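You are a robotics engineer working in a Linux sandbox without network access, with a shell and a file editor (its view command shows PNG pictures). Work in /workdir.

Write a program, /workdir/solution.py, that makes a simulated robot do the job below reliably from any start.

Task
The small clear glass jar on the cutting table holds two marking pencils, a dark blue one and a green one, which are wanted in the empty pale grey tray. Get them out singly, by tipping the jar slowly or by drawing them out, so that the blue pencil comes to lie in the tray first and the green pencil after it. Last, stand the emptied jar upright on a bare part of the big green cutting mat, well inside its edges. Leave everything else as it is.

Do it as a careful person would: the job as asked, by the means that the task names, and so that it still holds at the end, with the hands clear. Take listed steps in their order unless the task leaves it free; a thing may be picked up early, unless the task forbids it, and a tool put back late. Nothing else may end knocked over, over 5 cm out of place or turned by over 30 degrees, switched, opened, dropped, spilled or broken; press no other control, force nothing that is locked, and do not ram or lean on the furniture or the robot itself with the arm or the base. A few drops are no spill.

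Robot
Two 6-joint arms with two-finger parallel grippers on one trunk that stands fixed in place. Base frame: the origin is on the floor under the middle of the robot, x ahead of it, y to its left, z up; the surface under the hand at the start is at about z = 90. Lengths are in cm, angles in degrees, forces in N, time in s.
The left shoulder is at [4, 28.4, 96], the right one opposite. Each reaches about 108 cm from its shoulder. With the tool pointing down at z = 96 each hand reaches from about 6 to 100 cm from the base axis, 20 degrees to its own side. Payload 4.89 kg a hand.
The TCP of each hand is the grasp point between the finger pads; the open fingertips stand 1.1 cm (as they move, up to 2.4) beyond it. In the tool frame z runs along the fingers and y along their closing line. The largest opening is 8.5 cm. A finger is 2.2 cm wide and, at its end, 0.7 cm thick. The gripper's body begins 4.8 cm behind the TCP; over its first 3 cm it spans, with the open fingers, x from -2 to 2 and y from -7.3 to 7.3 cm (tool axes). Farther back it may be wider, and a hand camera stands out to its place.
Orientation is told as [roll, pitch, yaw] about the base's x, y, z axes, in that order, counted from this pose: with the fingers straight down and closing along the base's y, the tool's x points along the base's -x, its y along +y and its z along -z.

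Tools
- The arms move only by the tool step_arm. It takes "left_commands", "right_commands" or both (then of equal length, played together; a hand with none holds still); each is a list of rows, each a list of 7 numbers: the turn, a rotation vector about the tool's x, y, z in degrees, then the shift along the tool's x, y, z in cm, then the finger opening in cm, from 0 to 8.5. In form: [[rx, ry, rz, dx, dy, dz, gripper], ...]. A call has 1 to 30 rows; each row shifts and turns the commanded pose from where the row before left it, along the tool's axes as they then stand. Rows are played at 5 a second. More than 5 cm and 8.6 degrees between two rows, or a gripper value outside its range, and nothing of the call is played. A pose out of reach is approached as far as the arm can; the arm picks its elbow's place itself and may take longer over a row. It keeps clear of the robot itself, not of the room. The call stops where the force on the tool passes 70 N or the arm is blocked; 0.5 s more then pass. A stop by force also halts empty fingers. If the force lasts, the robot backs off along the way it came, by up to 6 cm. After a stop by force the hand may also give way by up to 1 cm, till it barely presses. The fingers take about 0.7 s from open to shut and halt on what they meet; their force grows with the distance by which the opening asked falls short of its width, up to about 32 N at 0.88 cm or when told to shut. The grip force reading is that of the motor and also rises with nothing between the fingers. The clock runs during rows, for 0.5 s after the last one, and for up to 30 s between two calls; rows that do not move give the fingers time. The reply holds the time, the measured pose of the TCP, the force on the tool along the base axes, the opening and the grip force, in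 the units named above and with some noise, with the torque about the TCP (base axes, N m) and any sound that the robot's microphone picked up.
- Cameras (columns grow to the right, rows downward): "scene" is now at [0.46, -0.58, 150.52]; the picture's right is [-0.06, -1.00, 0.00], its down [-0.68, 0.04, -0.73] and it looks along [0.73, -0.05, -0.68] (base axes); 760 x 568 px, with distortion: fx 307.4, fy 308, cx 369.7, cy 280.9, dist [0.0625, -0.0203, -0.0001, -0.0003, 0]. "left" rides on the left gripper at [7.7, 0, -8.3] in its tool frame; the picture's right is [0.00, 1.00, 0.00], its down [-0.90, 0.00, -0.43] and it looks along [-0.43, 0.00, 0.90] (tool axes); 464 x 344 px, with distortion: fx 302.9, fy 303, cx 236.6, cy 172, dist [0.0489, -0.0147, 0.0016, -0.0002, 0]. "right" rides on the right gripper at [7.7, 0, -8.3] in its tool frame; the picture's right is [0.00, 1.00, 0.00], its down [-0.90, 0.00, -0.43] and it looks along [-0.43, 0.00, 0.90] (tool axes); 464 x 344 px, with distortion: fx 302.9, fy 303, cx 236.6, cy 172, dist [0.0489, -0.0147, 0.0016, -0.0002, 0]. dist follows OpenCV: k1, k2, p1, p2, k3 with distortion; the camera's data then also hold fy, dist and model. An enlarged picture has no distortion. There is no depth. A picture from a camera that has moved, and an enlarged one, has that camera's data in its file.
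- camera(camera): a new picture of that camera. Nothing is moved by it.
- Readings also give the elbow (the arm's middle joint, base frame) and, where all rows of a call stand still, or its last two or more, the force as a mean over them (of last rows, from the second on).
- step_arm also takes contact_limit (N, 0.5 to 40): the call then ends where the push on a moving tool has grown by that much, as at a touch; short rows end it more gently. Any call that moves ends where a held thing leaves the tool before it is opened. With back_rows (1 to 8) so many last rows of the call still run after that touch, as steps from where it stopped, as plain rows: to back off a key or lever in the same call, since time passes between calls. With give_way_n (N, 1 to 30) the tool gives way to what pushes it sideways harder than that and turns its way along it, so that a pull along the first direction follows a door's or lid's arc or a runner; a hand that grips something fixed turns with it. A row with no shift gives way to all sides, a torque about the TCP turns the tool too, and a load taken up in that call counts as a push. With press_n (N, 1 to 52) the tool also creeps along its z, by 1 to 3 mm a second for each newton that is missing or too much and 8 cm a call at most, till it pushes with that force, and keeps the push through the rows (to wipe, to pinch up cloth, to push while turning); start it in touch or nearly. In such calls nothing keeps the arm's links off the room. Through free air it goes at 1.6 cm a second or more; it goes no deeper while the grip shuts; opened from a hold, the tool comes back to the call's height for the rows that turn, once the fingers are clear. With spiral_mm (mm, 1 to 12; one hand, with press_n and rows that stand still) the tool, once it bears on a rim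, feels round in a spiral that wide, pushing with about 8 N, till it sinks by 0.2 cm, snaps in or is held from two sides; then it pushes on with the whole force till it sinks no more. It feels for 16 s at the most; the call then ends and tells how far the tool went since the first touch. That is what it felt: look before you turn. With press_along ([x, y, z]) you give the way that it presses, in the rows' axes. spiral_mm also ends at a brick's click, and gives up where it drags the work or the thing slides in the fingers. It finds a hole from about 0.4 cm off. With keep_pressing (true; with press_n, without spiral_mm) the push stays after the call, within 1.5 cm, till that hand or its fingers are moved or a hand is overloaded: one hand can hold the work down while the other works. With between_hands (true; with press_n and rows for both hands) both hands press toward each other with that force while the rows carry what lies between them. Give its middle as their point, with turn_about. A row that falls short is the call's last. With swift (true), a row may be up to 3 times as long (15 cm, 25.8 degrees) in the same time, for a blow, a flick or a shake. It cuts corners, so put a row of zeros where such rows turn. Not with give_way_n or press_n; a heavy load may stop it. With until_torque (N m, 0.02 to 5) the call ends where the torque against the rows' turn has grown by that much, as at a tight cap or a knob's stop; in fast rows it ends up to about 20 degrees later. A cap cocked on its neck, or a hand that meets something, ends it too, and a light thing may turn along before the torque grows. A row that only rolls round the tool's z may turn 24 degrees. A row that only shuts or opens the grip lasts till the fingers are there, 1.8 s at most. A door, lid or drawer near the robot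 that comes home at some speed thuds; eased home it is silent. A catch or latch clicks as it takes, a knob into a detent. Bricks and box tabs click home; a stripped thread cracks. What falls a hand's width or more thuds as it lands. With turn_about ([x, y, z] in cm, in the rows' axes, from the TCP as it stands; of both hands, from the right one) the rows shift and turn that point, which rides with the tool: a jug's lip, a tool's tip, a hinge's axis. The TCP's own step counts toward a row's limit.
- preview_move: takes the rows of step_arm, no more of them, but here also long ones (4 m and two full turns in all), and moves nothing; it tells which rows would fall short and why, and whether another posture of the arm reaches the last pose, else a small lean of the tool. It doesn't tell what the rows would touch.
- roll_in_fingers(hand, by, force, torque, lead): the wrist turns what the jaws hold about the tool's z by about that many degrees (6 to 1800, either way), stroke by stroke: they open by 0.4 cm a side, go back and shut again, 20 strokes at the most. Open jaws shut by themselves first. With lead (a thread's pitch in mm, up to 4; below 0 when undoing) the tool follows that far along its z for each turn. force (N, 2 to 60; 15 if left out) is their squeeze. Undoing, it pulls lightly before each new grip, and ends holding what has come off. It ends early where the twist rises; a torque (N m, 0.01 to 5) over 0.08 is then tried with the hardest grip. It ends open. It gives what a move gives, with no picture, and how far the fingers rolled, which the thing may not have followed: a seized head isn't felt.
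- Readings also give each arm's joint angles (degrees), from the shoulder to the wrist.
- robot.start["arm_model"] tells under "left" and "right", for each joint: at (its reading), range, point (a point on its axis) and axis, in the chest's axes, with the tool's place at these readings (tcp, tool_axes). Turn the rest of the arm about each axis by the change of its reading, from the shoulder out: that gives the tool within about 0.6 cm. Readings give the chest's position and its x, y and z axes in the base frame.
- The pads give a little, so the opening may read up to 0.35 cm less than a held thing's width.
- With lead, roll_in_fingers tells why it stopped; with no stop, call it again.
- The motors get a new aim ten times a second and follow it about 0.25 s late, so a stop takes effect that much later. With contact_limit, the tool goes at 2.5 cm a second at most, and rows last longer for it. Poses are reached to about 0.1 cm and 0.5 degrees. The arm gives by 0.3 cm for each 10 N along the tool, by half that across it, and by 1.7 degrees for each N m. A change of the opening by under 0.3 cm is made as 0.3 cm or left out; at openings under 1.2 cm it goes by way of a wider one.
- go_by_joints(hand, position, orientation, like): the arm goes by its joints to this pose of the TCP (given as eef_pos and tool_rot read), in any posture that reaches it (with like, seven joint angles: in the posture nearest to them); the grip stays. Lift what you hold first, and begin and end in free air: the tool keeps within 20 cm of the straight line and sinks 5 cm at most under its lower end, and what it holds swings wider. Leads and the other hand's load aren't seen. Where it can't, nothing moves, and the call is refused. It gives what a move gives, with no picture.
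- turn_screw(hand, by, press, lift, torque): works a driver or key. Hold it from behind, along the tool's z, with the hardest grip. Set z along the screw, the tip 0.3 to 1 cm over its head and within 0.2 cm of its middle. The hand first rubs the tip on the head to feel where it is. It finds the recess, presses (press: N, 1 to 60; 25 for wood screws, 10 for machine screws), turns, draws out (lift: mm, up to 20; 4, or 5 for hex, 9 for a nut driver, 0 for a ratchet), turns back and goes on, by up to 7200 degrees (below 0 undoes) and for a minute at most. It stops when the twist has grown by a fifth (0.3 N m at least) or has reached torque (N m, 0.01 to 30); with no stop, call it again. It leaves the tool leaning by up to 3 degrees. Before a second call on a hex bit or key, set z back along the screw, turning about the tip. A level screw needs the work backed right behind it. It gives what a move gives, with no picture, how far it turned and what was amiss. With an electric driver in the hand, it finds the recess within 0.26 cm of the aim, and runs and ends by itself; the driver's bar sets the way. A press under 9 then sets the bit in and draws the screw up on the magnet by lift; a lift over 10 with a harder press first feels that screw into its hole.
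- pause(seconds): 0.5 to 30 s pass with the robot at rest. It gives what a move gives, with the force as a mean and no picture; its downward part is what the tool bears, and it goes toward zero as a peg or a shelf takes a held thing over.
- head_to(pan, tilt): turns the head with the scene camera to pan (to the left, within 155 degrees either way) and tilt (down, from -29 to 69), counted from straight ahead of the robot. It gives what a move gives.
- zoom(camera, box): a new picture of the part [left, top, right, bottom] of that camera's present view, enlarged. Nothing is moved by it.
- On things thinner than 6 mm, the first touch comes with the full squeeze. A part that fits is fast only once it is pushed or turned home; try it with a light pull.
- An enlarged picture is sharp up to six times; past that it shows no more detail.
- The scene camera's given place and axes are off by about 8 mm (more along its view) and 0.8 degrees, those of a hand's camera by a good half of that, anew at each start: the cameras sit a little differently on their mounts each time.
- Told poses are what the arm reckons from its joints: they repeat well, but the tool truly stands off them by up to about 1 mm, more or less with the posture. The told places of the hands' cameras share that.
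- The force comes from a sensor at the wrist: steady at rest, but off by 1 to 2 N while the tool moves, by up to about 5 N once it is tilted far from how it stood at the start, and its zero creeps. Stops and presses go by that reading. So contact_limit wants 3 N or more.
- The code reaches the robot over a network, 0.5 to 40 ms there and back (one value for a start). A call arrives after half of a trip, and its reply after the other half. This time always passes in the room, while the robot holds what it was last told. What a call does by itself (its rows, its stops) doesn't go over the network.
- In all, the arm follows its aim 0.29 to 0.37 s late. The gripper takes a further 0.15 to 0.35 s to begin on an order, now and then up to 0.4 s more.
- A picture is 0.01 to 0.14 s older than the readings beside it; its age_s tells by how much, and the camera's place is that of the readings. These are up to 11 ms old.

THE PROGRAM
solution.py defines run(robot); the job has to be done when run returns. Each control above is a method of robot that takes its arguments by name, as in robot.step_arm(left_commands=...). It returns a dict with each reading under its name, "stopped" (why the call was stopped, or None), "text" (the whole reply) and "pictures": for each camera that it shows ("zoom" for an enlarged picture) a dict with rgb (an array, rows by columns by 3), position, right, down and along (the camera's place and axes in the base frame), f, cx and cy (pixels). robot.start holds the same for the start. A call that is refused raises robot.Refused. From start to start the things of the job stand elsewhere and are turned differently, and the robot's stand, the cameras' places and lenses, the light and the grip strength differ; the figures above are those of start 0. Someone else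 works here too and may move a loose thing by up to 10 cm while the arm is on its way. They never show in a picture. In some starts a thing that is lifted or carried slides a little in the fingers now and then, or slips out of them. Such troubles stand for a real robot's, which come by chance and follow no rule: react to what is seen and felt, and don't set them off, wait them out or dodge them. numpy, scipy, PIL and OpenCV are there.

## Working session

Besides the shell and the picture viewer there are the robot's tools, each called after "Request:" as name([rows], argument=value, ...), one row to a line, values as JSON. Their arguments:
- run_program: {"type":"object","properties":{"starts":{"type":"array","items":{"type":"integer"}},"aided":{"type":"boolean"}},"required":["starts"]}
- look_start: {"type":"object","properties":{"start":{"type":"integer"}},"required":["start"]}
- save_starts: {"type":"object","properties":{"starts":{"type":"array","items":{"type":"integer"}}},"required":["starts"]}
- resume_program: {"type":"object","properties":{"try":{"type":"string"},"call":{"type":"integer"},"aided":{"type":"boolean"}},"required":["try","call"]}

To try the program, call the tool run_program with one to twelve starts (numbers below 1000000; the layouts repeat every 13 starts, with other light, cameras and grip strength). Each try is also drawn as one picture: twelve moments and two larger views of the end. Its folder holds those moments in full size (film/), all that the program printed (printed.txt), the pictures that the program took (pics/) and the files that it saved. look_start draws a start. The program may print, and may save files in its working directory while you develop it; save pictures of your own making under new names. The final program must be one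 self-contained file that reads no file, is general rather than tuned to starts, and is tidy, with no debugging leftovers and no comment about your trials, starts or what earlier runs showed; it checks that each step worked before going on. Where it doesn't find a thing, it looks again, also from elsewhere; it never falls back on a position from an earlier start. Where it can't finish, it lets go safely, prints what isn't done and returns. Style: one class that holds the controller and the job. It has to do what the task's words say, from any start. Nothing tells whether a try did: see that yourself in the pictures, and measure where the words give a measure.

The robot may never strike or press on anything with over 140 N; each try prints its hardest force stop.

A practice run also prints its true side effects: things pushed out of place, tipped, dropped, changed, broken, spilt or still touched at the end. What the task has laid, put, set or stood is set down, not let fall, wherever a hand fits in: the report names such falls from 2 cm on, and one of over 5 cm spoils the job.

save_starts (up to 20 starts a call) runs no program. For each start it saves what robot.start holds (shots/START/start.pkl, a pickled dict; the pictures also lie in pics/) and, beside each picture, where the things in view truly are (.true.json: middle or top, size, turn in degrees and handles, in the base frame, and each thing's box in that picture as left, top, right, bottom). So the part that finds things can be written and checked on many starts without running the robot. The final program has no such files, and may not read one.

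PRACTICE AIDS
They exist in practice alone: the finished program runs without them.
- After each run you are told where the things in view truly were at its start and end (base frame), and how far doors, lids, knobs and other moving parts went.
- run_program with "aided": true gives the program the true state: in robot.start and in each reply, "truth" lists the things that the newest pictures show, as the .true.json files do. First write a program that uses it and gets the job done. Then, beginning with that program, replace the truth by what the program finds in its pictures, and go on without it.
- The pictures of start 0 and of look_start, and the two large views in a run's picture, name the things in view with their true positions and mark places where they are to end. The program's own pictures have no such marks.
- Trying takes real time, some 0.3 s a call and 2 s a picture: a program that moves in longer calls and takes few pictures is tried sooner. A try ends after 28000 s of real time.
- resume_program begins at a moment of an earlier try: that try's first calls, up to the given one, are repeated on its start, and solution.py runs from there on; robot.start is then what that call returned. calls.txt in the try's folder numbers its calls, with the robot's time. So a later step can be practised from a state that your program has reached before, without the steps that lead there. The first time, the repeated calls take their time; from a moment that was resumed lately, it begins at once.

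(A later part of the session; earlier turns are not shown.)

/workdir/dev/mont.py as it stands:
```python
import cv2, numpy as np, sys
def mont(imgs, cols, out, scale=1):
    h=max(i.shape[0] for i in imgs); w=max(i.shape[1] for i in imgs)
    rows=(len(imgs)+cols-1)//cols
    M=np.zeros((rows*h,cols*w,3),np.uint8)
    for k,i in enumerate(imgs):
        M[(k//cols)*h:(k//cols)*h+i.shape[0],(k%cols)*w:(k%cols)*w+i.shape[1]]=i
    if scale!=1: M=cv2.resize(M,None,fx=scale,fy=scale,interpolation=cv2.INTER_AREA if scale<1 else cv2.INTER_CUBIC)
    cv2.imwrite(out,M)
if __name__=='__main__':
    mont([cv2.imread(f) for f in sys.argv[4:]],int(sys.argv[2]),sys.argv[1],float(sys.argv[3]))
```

View /workdir/dev/a.png

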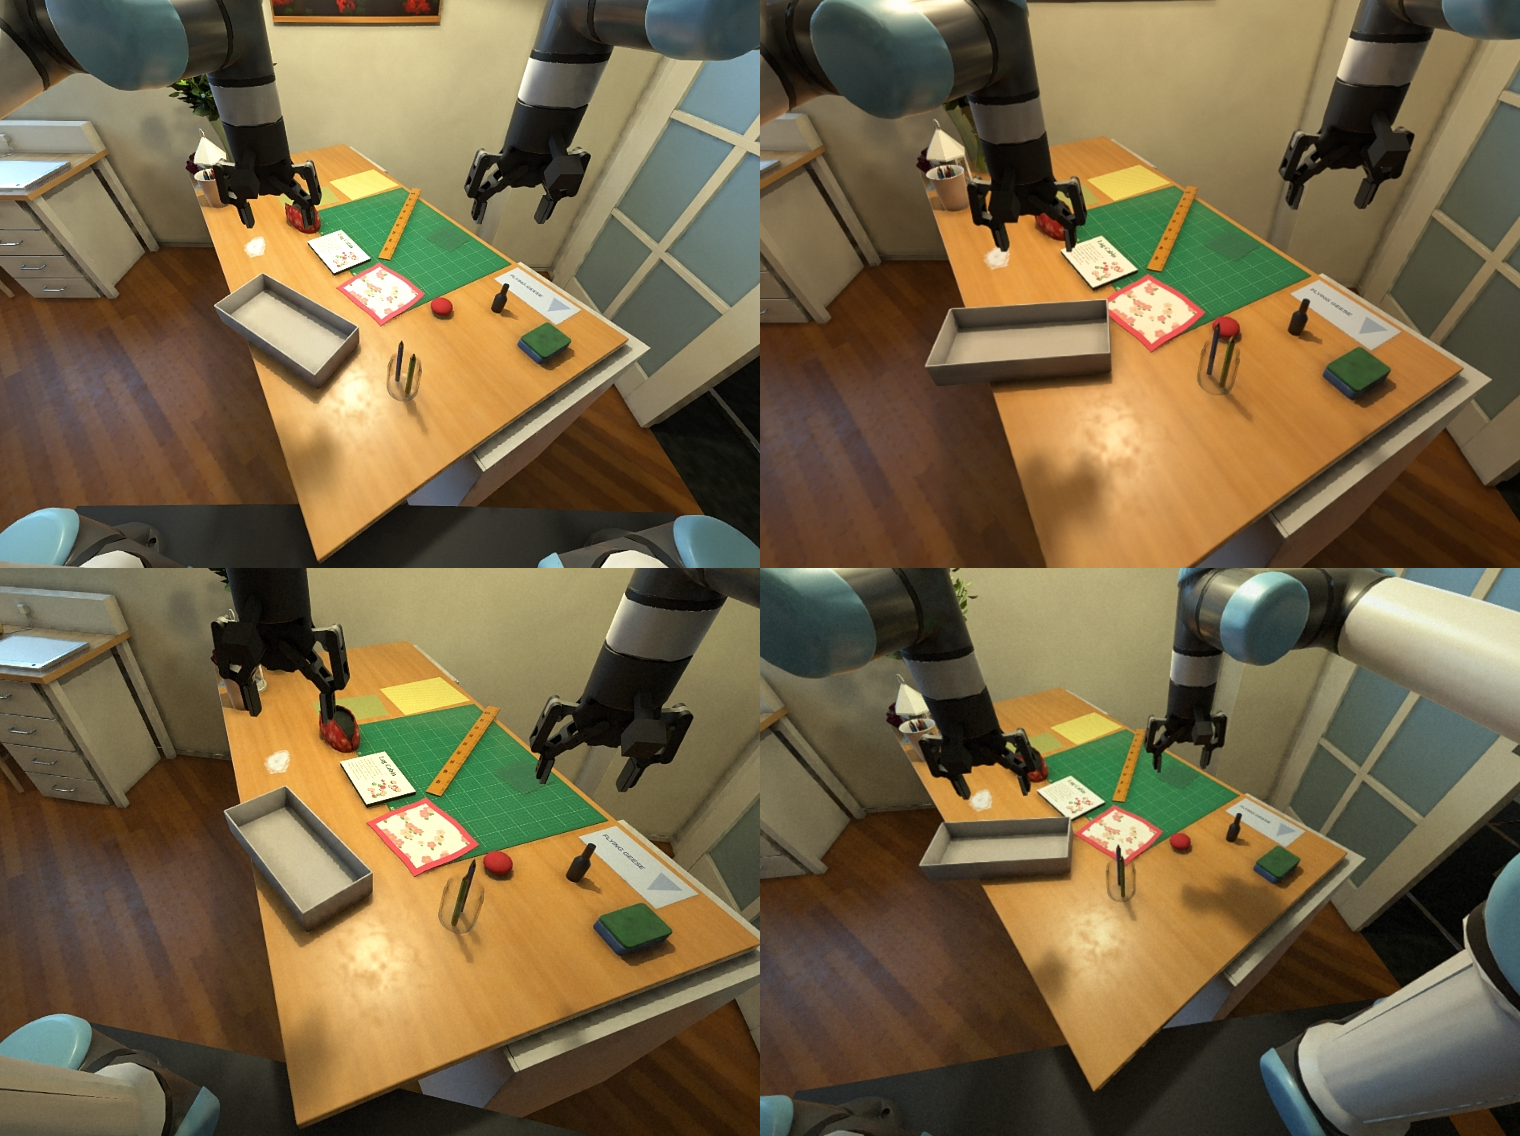

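View /workdir/dev/b.png

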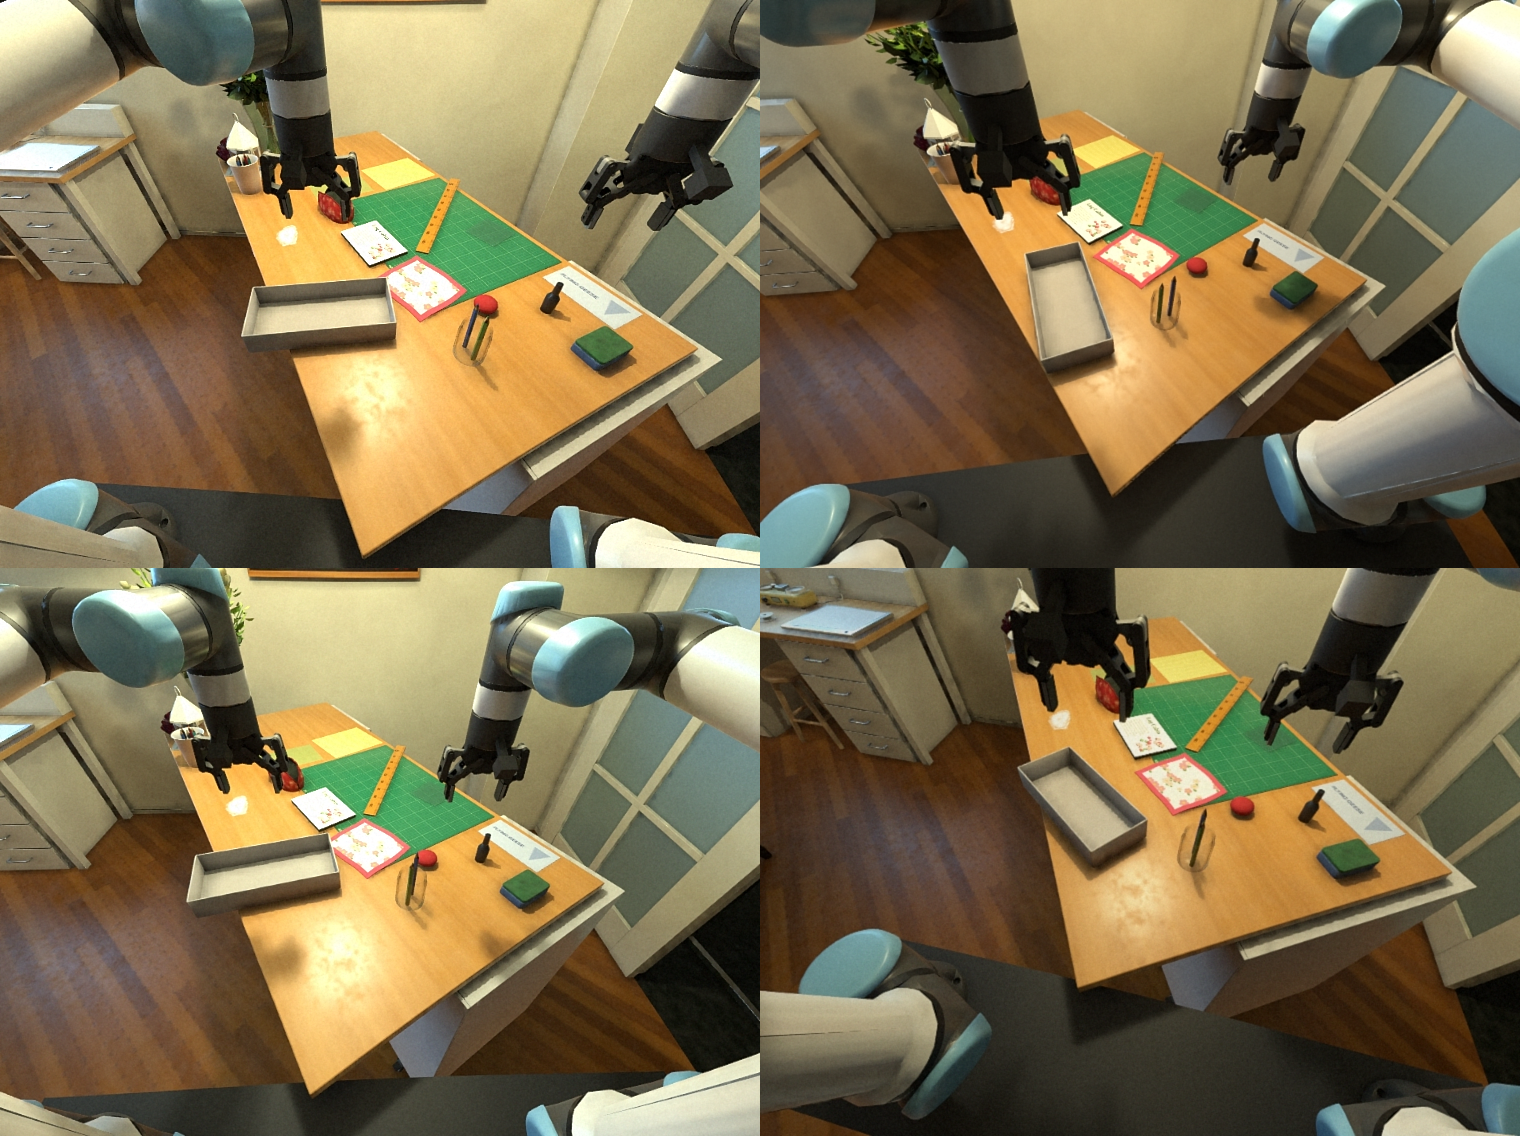

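View /workdir/dev/c.png

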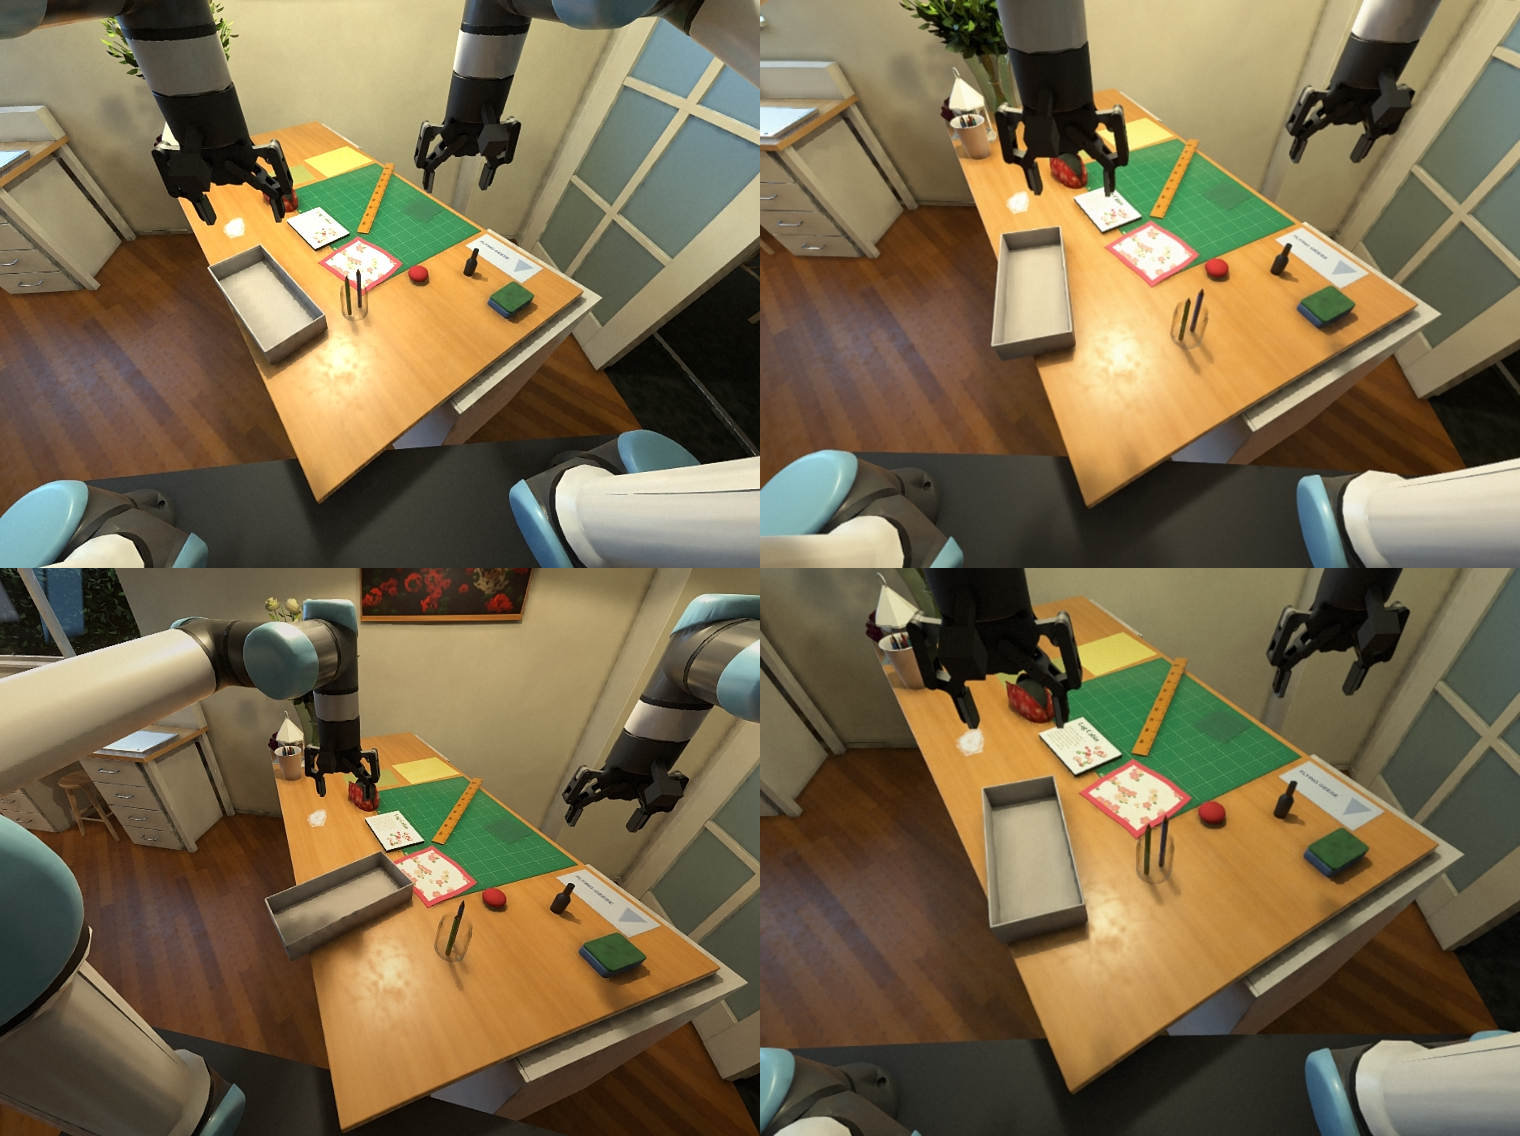

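```bash
cd /workdir && cat > dev/base.py <<'E'
import numpy as np, cv2, pickle, time
from scipy.spatial.transform import Rotation as Rot
DOWN=np.diag([-1.,1,-1])
def ori(yaw,tilt):
    return Rot.from_euler('yz',[-tilt,yaw],degrees=True).as_matrix()@DOWN
class B:
    def __init__(s,robot):
        s.r=robot; s.st=robot.start; s.grip={'left':8.5,'right':8.5}; s.n=0
    def pose(s,h):
        return np.array(s.st[h+'_eef_pos']),Rot.from_euler('xyz',s.st[h+'_tool_rot'],degrees=True).as_matrix()@DOWN
    def move(s,h,p,R,step=4,turn=7,**kw):
        p0,R0=s.pose(h); p=np.array(p,float)
        rv=Rot.from_matrix(R0.T@R).as_rotvec()
        n=int(max(1,np.ceil(np.linalg.norm(p-p0)/step),np.ceil(np.degrees(np.linalg.norm(rv))/turn)))
        rows=[];Rc=R0
        for i in range(n):
            rows.append([*np.degrees(rv/n),*(Rc.T@(p-p0)/n),s.grip[h]]); Rc=Rc@Rot.from_rotvec(rv/n).as_matrix()
        rows=[[float(x) for x in r] for r in rows]
        for i in range(0,n,30):
            t=time.time()
            s.st=s.r.step_arm(**{h+'_commands':rows[i:i+30]},**kw)
            p1,R1=s.pose(h)
            print('move',h,'n',n,'err',np.round(p1-p,2),np.round(np.degrees(Rot.from_matrix(R1.T@R).magnitude()),2),s.st['stopped'],list(s.st['pictures']),'t',s.st['time'],'real',round(time.time()-t,1),s.st[h+'_joint angles'],s.st[h+'_wrist_force'])
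    def jaws(s,h,w,n=1):
        s.grip[h]=w
        s.st=s.r.step_arm(**{h+'_commands':[[0,0,0,0,0,0,w]]*n})
        print('jaws',w,s.st[h+'_gripper_width'],s.st[h+'_grip_force'],s.st['time'])
    def keep(s,name,pic,extra=None):
        pickle.dump(dict(pic=pic,st={k:v for k,v in s.st.items() if k!='pictures'},extra=extra),open(f'{name}.pkl','wb'))
E
cat dev/base.py > solution.py; cat >> solution.py <<'E'
def run(robot):
    b=B(robot)
    T=robot.start['truth']
    print(T)
    print([m for m in dir(robot) if not m.startswith('_')])
    th=T if isinstance(T,list) else T
    jar=[t for t in th if t['name']=='pencil jar'][0]
    c=np.array(jar['centre'])
    P=robot.start['pictures']['scene']
    d=c-P['position']; u=P['cx']+P['f']*d@P['right']/(d@P['along']); v=P['cy']+P['f']*d@P['down']/(d@P['along'])
    t=time.time()
    z=robot.zoom(camera='scene',box=[int(u-63),int(v-55),int(u+63),int(v+40)])
    print(time.time()-t,z.keys(),z['text'],{k:(v.shape if k=='rgb' else v) for k,v in z['pictures']['zoom'].items()})
    z=robot.camera(camera='right')
    print(z.keys(),z['text'])
    b.move('right',[45,-40,122],ori(0,0))
    print(b.st['text'])
    b.move('left',[c[0]+0,c[1],114],ori(-45,0))
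    z=robot.zoom(camera='left',box=[116,20,356,200])
    print({k:(v.shape if k=='rgb' else v) for k,v in z['pictures']['zoom'].items()})
    b.jaws('left',3.5)
    R=ori(-45,60)
    b.move('left',np.array([c[0],c[1],102])-12*R[:,2],R)
    r=robot.preview_move(left_commands=[[0,0,0,0,0,200,3.5]])
    print(r)
    z=robot.zoom(camera='scene',box=[150,100,550,400])
    z=robot.head_to(pan=-10,tilt=35)
    print(z['text'],list(z['pictures']))
    z=robot.zoom(camera='scene',box=[250,180,490,360])
E
```

```text
(no output)
```

Request:
run_program(starts=[0], aided=true)

```text
start 0: the program crashed; ended at 8 s after 8 calls; force stops 0; side effects: none; picture: runs/002_start0/film.png
truly, at the start (base frame, cm): marking pencil middle [50.7, -11.1, 97.5], turned -50.0 degrees; tea tray middle [54.4, 18.7, 93.0], turned -159.0 degrees; marking pencil middle [47.7, -9.4, 97.5], turned 100.0 degrees; pencil jar middle [49.2, -10.3, 94.5], turned -150.0 degrees; craft mat top [94.9, -13.1, 90.3], turned -150.0 degrees; pincushion middle [61.2, -22.9, 91.6], turned -150.0 degrees; seam glue bottle middle [61.7, -37.7, 94.4], turned -150.0 degrees; sponge middle [50.1, -44.5, 91.6]; quilt block middle [68.0, -7.2, 90.4], its own corners [[69.2, 5.7, 90.2], [55.4, -6.9, 90.2], [66.6, -19.4, 90.5], [80.4, -6.8, 90.6]], 100% lying open; card template middle [67.7, -49.8, 90.1], turned -149.0 degrees
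truly, at the end (base frame, cm): marking pencil middle [50.7, -11.1, 97.5], turned -50.0 degrees; tea tray middle [54.4, 18.7, 93.0], turned -159.0 degrees; marking pencil middle [47.7, -9.4, 97.5], turned 100.0 degrees; pencil jar middle [49.2, -10.3, 94.5], turned -150.0 degrees; craft mat top [94.9, -13.1, 90.3], turned -150.0 degrees; sponge middle [50.1, -44.5, 91.6]; quilt block middle [68.0, -7.2, 90.4], its own corners [[69.2, 5.7, 90.2], [55.4, -6.9, 90.2], [66.6, -19.4, 90.5], [80.4, -6.8, 90.6]], 100% lying open; pincushion middle [61.2, -22.9, 91.6], turned -150.0 degrees; seam glue bottle middle [61.7, -37.7, 94.4], turned -150.0 degrees; card template middle [67.7, -49.8, 90.1], turned -149.0 degrees
8 dict_keys(['stopped', 'text', '6.01 times; it has an f, cx and cy of its own', 'truth', 'pictures']) 6.01 times; it has an f, cx and cy of its own {'position': array([  0.46,  -0.58, 150.52]), 'right': array([-0.0638, -0.998 ,  0.    ]), 'down': array([-0.6769,  0.0433, -0.7348]), 'along': array([ 0.7333, -0.0468, -0.6783]), 'f': 1847.4, 'cx': 223.0, 'cy': 137.3, 'age_s': 0.045, 'rgb': (568, 760, 3)}
dict_keys(['stopped', 'text', 'taken', 'truth', 'pictures']) taken
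move right n 4 err [ 0.   -0.01  0.05] 0.37 None [] t 1.5 real 1.8 [-17.3, -15.7, 0.0, 92.0, 76.5, 89.7, -17.2] [-0.3, 0.7, -0.6]
time: 1.5
left_eef_pos: [51.75, 21.62, 119.34]
left_tool_rot: [0.0, 0.0, 0.0]
left_wrist_force: [0.1, -0.5, -0.1]
left_torque: [0.08, -0.02, 0.0]
left_gripper_width: 8.51
left_grip_force: 0.0
left_joint angles: [8.5, -0.8, 0.0, 83.4, 82.6, 90.0, 8.5]
left_elbow: [5.3, 41.41, 138.51]
right_eef_pos: [45.0, -40.01, 122.05]
right_tool_rot: [0.2, -0.3, -0.1]
right_wrist_force: [-0.3, 0.7, -0.6]
right_torque: [-0.09, -0.02, 0.01]
right_gripper_width: 8.51
right_grip_force: 0.1
right_joint angles: [-17.3, -15.7, 0.0, 92.0, 76.5, 89.7, -17.2]
right_elbow: [-4.79, -37.9, 136.91]
right joints allow a turn about the tool's z of: [190.0, -150.0]
chest position: [-0.0, 0.0, 96.0]
chest axes: [[1.0, -0.0001, 0.0], [0.0001, 1.0, 0.0], [0.0, 0.0, 1.0]]
head pan, tilt: [-3.6, 42.7]
move left n 9 err [-0.02 -0.04  0.04] 0.22 None [] t 3.9 real 2.9 [39.1, 24.4, 0.0, 60.4, 84.6, 90.0, -6.0] [0.1, 0.3, 0.1]
{'position': array([ 43.81,  -4.91, 122.42]), 'right': array([ 0.7071,  0.7072, -0.0021]), 'down': array([ 0.6398, -0.6385,  0.4276]), 'along': array([ 0.3011, -0.3037, -0.9039]), 'f': 590.1, 'cx': 233.0, 'cy': 293.4, 'age_s': 0.034, 'rgb': (348, 464, 3)}
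jaws 3.5 3.53 0.1 5.5
move left n 9 err [-0.03  0.07  0.06] 0.51 None [] t 7.9 real 3.7 [33.8, 1.0, 0.0, 132.7, 193.5, 80.5, -5.9] [-1.6, -0.8, -0.4]
Traceback (most recent call last):
  File "solution.py", line 53, in run
    r=robot.preview_move(left_commands=[[0,0,0,0,0,200,3.5]])
Refused: 200 is not a number from -150 to 150
```

```bash
cd /workdir && ls -R runs/002_start0 | head -50; cat runs/002_start0/calls.txt; head -c 3000 runs/002_start0/printed.txt | tail -c 1200
```

```text
runs/002_start0:
calls.txt
film
film.png
pics
printed.txt
solution.py

runs/002_start0/film:
00_0s.png
01_0s.png
02_0s.png
03_6s.png
04_6s.png
05_6s.png
06_6s.png
07_6s.png
08_6s.png
09_8s.png
10_8s.png
11_8s.png

runs/002_start0/pics:
000_left.json
000_left.png
000_right.json
000_right.png
000_scene.json
000_scene.png
001_zoom.json
001_zoom.png
002_right.json
002_right.png
005_zoom.json
005_zoom.png
1 0.0 s zoom
2 0.1 s camera
3 1.5 s step_arm
4 3.9 s step_arm
5 3.9 s zoom
6 5.5 s step_arm
7 7.9 s step_arm
.7348]), 'along': array([ 0.7333, -0.0468, -0.6783]), 'f': 1847.4, 'cx': 223.0, 'cy': 137.3, 'age_s': 0.045, 'rgb': (568, 760, 3)}
dict_keys(['stopped', 'text', 'taken', 'truth', 'pictures']) taken
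move right n 4 err [ 0.   -0.01  0.05] 0.37 None [] t 1.5 real 1.8 [-17.3, -15.7, 0.0, 92.0, 76.5, 89.7, -17.2] [-0.3, 0.7, -0.6]
time: 1.5
left_eef_pos: [51.75, 21.62, 119.34]
left_tool_rot: [0.0, 0.0, 0.0]
left_wrist_force: [0.1, -0.5, -0.1]
left_torque: [0.08, -0.02, 0.0]
left_gripper_width: 8.51
left_grip_force: 0.0
left_joint angles: [8.5, -0.8, 0.0, 83.4, 82.6, 90.0, 8.5]
left_elbow: [5.3, 41.41, 138.51]
right_eef_pos: [45.0, -40.01, 122.05]
right_tool_rot: [0.2, -0.3, -0.1]
right_wrist_force: [-0.3, 0.7, -0.6]
right_torque: [-0.09, -0.02, 0.01]
right_gripper_width: 8.51
right_grip_force: 0.1
right_joint angles: [-17.3, -15.7, 0.0, 92.0, 76.5, 89.7, -17.2]
right_elbow: [-4.79, -37.9, 136.91]
right joints allow a turn about the tool's z of: [190.0, -150.0]
chest position: [-0.0, 0.0, 96.0]
chest axes: [[1.0, -0.0001, 0.0], [0.0001, 1.0, 0.0], [0.0, 0.0, 1.0]]
head pan, tilt: [-3.6, 42.7]
move left n 9 err [-0.02 -0.04  0.04] 0.22 None [] t 3.9 real 2.9 [39.1, 24.4, 0.0, 60.4, 84.6, 
```

```bash
cd /workdir && python3 dev/mont.py dev/a.png 2 1 runs/002_start0/pics/001_zoom.png runs/002_start0/pics/005_zoom.png
```

```text
(no output)
```

View /workdir/dev/a.png

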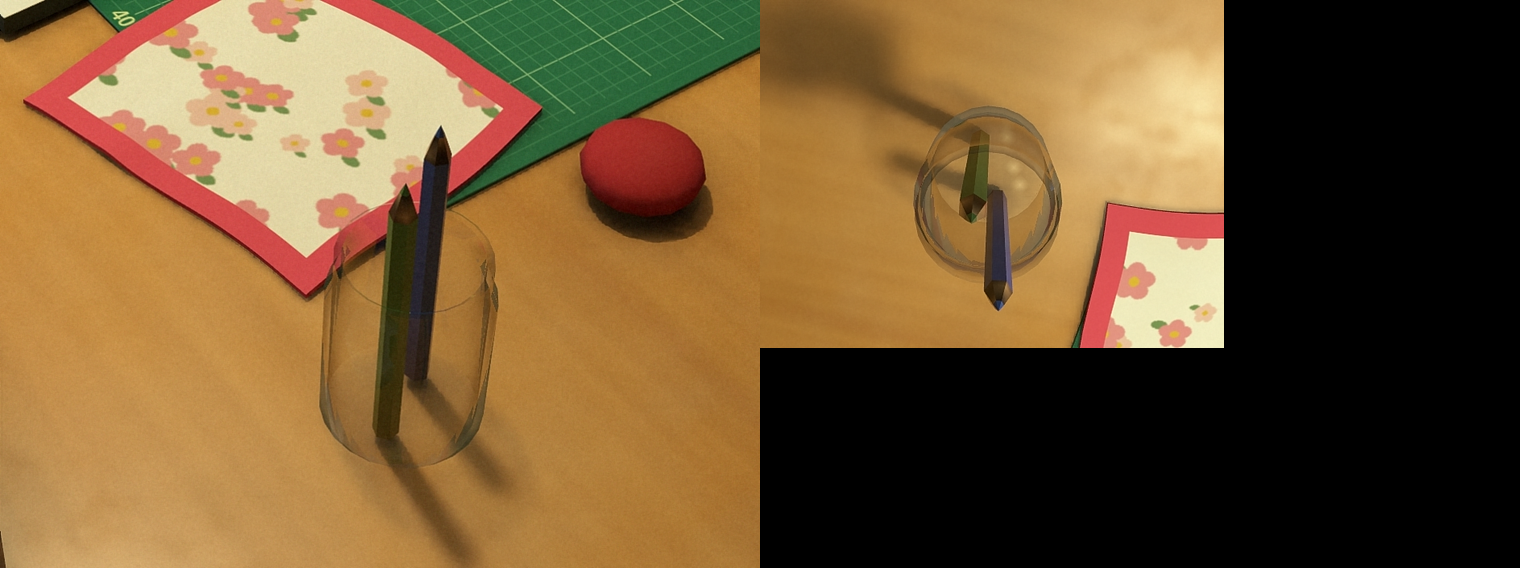

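View /workdir/runs/002_start0/film.png

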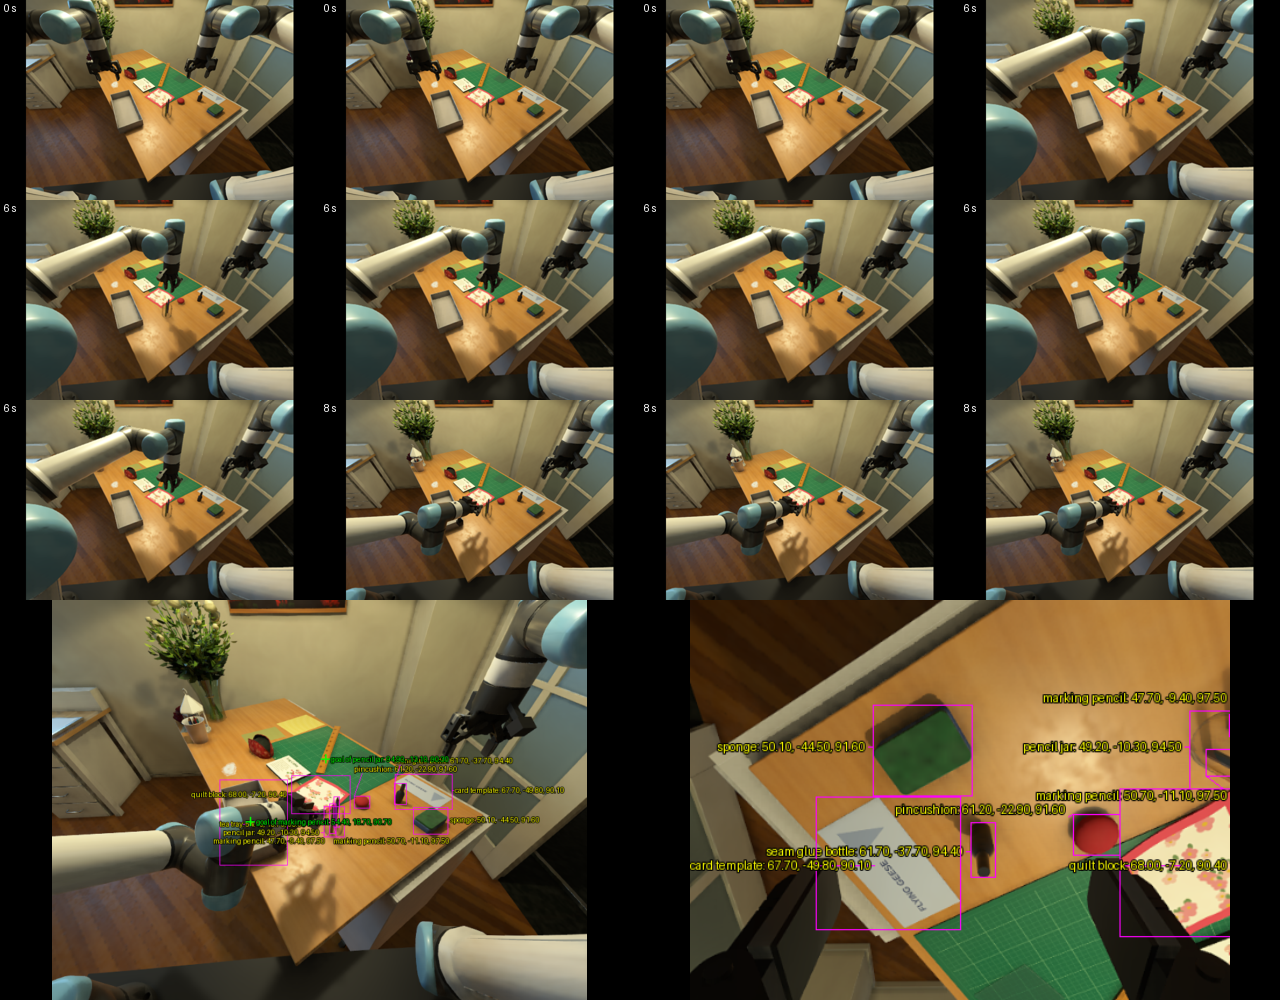

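```bash
cd /workdir && cat > dev/kin.py <<'E'
import numpy as np, pickle, json
from scipy.spatial.transform import Rotation as Rot
DOWN=np.diag([-1.,1,-1]); UP=np.array([0,0,1.])
def ori(yaw,tilt): return Rot.from_euler('yz',[-tilt,yaw],degrees=True).as_matrix()@DOWN
def unit(v): return v/np.linalg.norm(v)
def spin(axis,deg): return Rot.from_rotvec(np.radians(deg)*unit(np.asarray(axis,float))).as_matrix()
def ang(a,b,ax): return np.degrees(np.arctan2(np.cross(a,b)@ax,a@b-(a@ax)*(b@ax)))
def model(start,h):
    m=start['arm_model'][h]; k=[0,1,3,4,5,6]
    C=np.array(start['chest axes']).T; o=np.array(start['chest position'])
    return dict(q=np.array(m['at'])[k],rng=np.array(m['range'])[k],p=np.array(m['point'])[k]@C.T+o,a=np.array(m['axis'])[k]@C.T,tcp=C@m['tcp']+o,R=C@np.array(m['tool_axes']).T)
def fk(m,q):
    R=np.eye(3); t=np.zeros(3); pts=[]
    for i in range(6):
        pts.append(R@m['p'][i]+t)
        S=spin(m['a'][i],q[i]-m['q'][i]); t=t+R@(m['p'][i]-S@m['p'][i]); R=R@S
    return R@m['tcp']+t,R@m['R'],np.array(pts)
def ik(m,p,R):
    P,A=m['p'],m['a']; n=A[1]; z0=m['R'][:,2]
    l6=(m['tcp']-P[4])@z0; w0=m['tcp']-l6*z0; l5=(w0-P[4])@A[4]
    w=p-l6*R[:,2]; d=w-P[0]; side=(w0-P[0])@n; r=np.hypot(*d[:2])
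    if r<abs(side)+1: return None
    out0=np.cross(n,UP)
    a1=np.degrees(np.arctan2(d[1],d[0])-np.arcsin(side/r)-np.arctan2(out0[1],out0[0]))
    B=spin(UP,-a1); w=P[0]+B@d; Rb=B@R; z=Rb[:,2]
    e=unit(np.cross(n,z))*np.sign(np.cross(n,z0)@A[4])
    flat=lambda v:v-(v@n)*n
    u0,f0=flat(P[2]-P[1]),flat(P[3]-P[2]); t=flat(w-l5*e-P[1])
    lu,lf,lt=map(np.linalg.norm,(u0,f0,t))
    c=(lu*lu+lt*lt-lf*lf)/(2*lu*lt)
    if abs(c)>1: return None
    u=spin(n,-np.degrees(np.arccos(c)))@t*lu/lt
    a2=ang(u0,u,n); a23=ang(f0,t-u,n); a234=ang(A[4],e,n)
    S=spin(n,a234); a5=ang(S@z0,z,e); S=spin(e,a5)@S
    a6=ang(S@m['R'][:,0],Rb[:,0],S@A[5])
    q=m['q']+[a1*A[0][2],a2,a23-a2,(a234-a23)*np.sign(A[3]@n),a5,a6]
    mid=m['rng'].mean(1)
    return (q-mid+180)%360-180+mid
if __name__=='__main__':
    s=pickle.load(open('shots/0/start.pkl','rb'))
    m=model(s,'left'); R=ori(-45,60); p=np.array([49.2,-10.3,102])-12*R[:,2]
    q=ik(m,p,R); print(q.round(1),fk(m,q)[0]-p, fk(m,q)[2].round(1))
    m=model(s,'right'); print(ik(m,np.array([45,-40,122.]),ori(0,0)).round(1))
    for st in range(13):
        s=pickle.load(open(f'shots/{st}/start.pkl','rb')); T=json.load(open(f'shots/{st}/pics/000_scene.true.json'))['things']
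        b,g=[np.array(t['centre']) for t in T if t['name']=='marking pencil']; tr=[t for t in T if t['name']=='tea tray'][0]
        az0=np.degrees(np.arctan2(*(g-b)[1::-1]))
        print('start',st,'az0',round(az0))
        for h in('left','right'):
            m=model(s,h); line=''
            for psi in range(-180,180,15):
                R=ori(az0+psi,55); ok=True; low=999
                for off in (0*UP,-10*R[:,2],15*UP):
                    q=ik(m,np.r_[b[:2],102]+off,R)
                    if q is None or q[2]<20 or (q<m['rng'][:,0]+4).any() or (q>m['rng'][:,1]-4).any(): ok=False;break
                    low=min(low,fk(m,q)[2][3:5,2].min())
                line+=('|' if psi==0 else '')+(' %3d'%low if ok else '   .')
            for yaw in (tr['yaw'],tr['yaw']+180):
                R=ori(yaw,-35); ok=True
                for off in (0,18):
                    q=ik(m,np.r_[tr['centre'][:2],92.5+off],R)
                    if q is None or q[2]<20 or (q<m['rng'][:,0]+4).any() or (q>m['rng'][:,1]-4).any(): ok=False;break
                line+='  lay:%3d'%q[2] if ok else '  lay: no'
            print('  %5s'%h,line)
E
python3 dev/kin.py
```

```text
[ 33.7   1.  132.6 193.1  80.2  -5.7] [-0.00038241 -0.00049953 -0.00033498] [[  6.   42.   96. ]
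 [ -1.6  30.5  96. ]
 [  6.2  41.  138.5]
 [ 29.9  25.3 111.5]
 [ 22.8  14.7 111.5]
 [ 33.1   5.8 115.1]]
[-17.1 -15.6  91.9  76.3  90.  -17.1]
start 0 az0 150
   left  107 108 109 111 114 118   .   .   .   .   .   .|   .   .   .   . 122 120 117 114 110 109 108 107  lay:112  lay: 69
  right  111 109 108 107 107 108 110 113 116 119 121 122| 123 123   .   .   .   .   . 123 122 120 118 114  lay: 78  lay: no
start 1 az0 -144
   left  118 120 122 123   .   .   .   .   . 123 123 122| 121 119 116 112 110 108 107 107 108 109 111 114  lay: 93  lay:106
  right  107 108 109 111 115 118 121 122 123 123 123   .|   .   . 123 123 123 122 120 117 114 110 108 107  lay: no  lay: 85
start 2 az0 -146
   left  116 119   .   .   .   .   .   .   .   .   . 122| 121 119 116 112 109 108 107 107 107 108 110 113  lay:108  lay: 87
  right  107 108 111 114 118 120 122 123 123 123   .   .|   . 123 123 123 122 120 118 114 111 109 108 107  lay: no  lay: 71
start 3 az0 163
   left  108 109 111 114 118 120 122   .   .   .   .   .|   .   . 123 122 121 118 115 111 109 108 107 107  lay:114  lay: 88
  right  110 108 107 107 107 108 110 114 117 120 122 123| 123 123   .   .   . 123 123 123 122 120 117 114  lay: no  lay: no
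start 4 az0 -173
   left  110 112 116 119 121   .   .   .   .   .   .   .| 123 122 121 120 117 113 110 108 107 107 107 108  lay: 81  lay: 94
  right  108 107 107 108 109 112 116 119 121 122 123 123|   .   .   .   . 123 123 122 121 118 115 111 109  lay: 63  lay: no
start 5 az0 -159
   left  114 117 120   .   .   .   .   .   .   .   .   .| 122 120 118 114 111 109 108 107 107 108 109 110  lay: 79  lay:112
  right  107 108 109 112 116 119 121 122 123 123 123   .|   .   . 123 123 122 121 120 117 113 110 108 107  lay: 81  lay: no
start 6 az0 121
   left  107 107 107 108 110 113 116 119 121   .   .   .|   .   .   .   .   . 122 121 119 116 112 110 108  lay: 75  lay:115
  right  119 116 112 109 108 107 107 108 110 114 117 120| 121 122 123 123   .   .   .   . 123 123 122 121  lay: 22  lay: 93
start 7 az0 155
   left  107 108 109 112 116 119   .   .   .   .   .   .|   .   .   .   . 121 119 116 112 110 108 107 107  lay: 76  lay:106
  right  110 108 107 107 107 108 111 114 118 120 122 123| 123 123   .   .   .   . 123 122 121 120 117 113  lay: 60  lay: no
start 8 az0 180
   left  109 111 114 118 120 122   .   .   .   .   .   .|   . 123 122 121 119 115 112 109 108 107 107 108  lay:109  lay: 86
  right  108 107 107 107 108 110 113 117 120 122 122 123| 123   .   .   .   .   . 123 122 120 117 113 110  lay: no  lay: no
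start 9 az0 129
   left  107 107 107 108 109 112 116 119 121 122   .   .|   .   .   .   . 123 123 122 120 117 114 110 108  lay:115  lay: 84
  right  118 115 111 109 108 107 107 108 109 112 115 119| 121 122 123 123   .   .   .   .   .   . 122 121  lay: 80  lay: no
start 10 az0 130
   left  107 107 108 109 112 115 119 121   .   .   .   .|   .   .   .   . 123 122 120 118 114 111 109 108  lay:125  lay: 81
  right  118 115 111 109 108 107 107 109 111 115 118 121| 122 123 123 123   .   .   . 123 123 123 122 120  lay: 70  lay: no
start 11 az0 163
   left  108 109 111 115 118 121 122   .   .   .   .   .|   .   . 123 122 120 118 114 111 109 108 107 107  lay:126  lay: 76
  right  110 108 107 107 107 109 111 114 118 120 122 123| 123 123   .   .   . 123 123 123 122 120 117 114  lay: 44  lay: 61
start 12 az0 122
   left  108 107 107 108 109 112 115 119 121   .   .   .|   .   .   .   .   . 123 122 120 117 114 111 108  lay:121  lay: 82
  right  119 116 113 110 108 107 107 108 109 111 115 118| 121 122 123 123 123   .   .   . 123 123 122 121  lay: 85  lay: no
```

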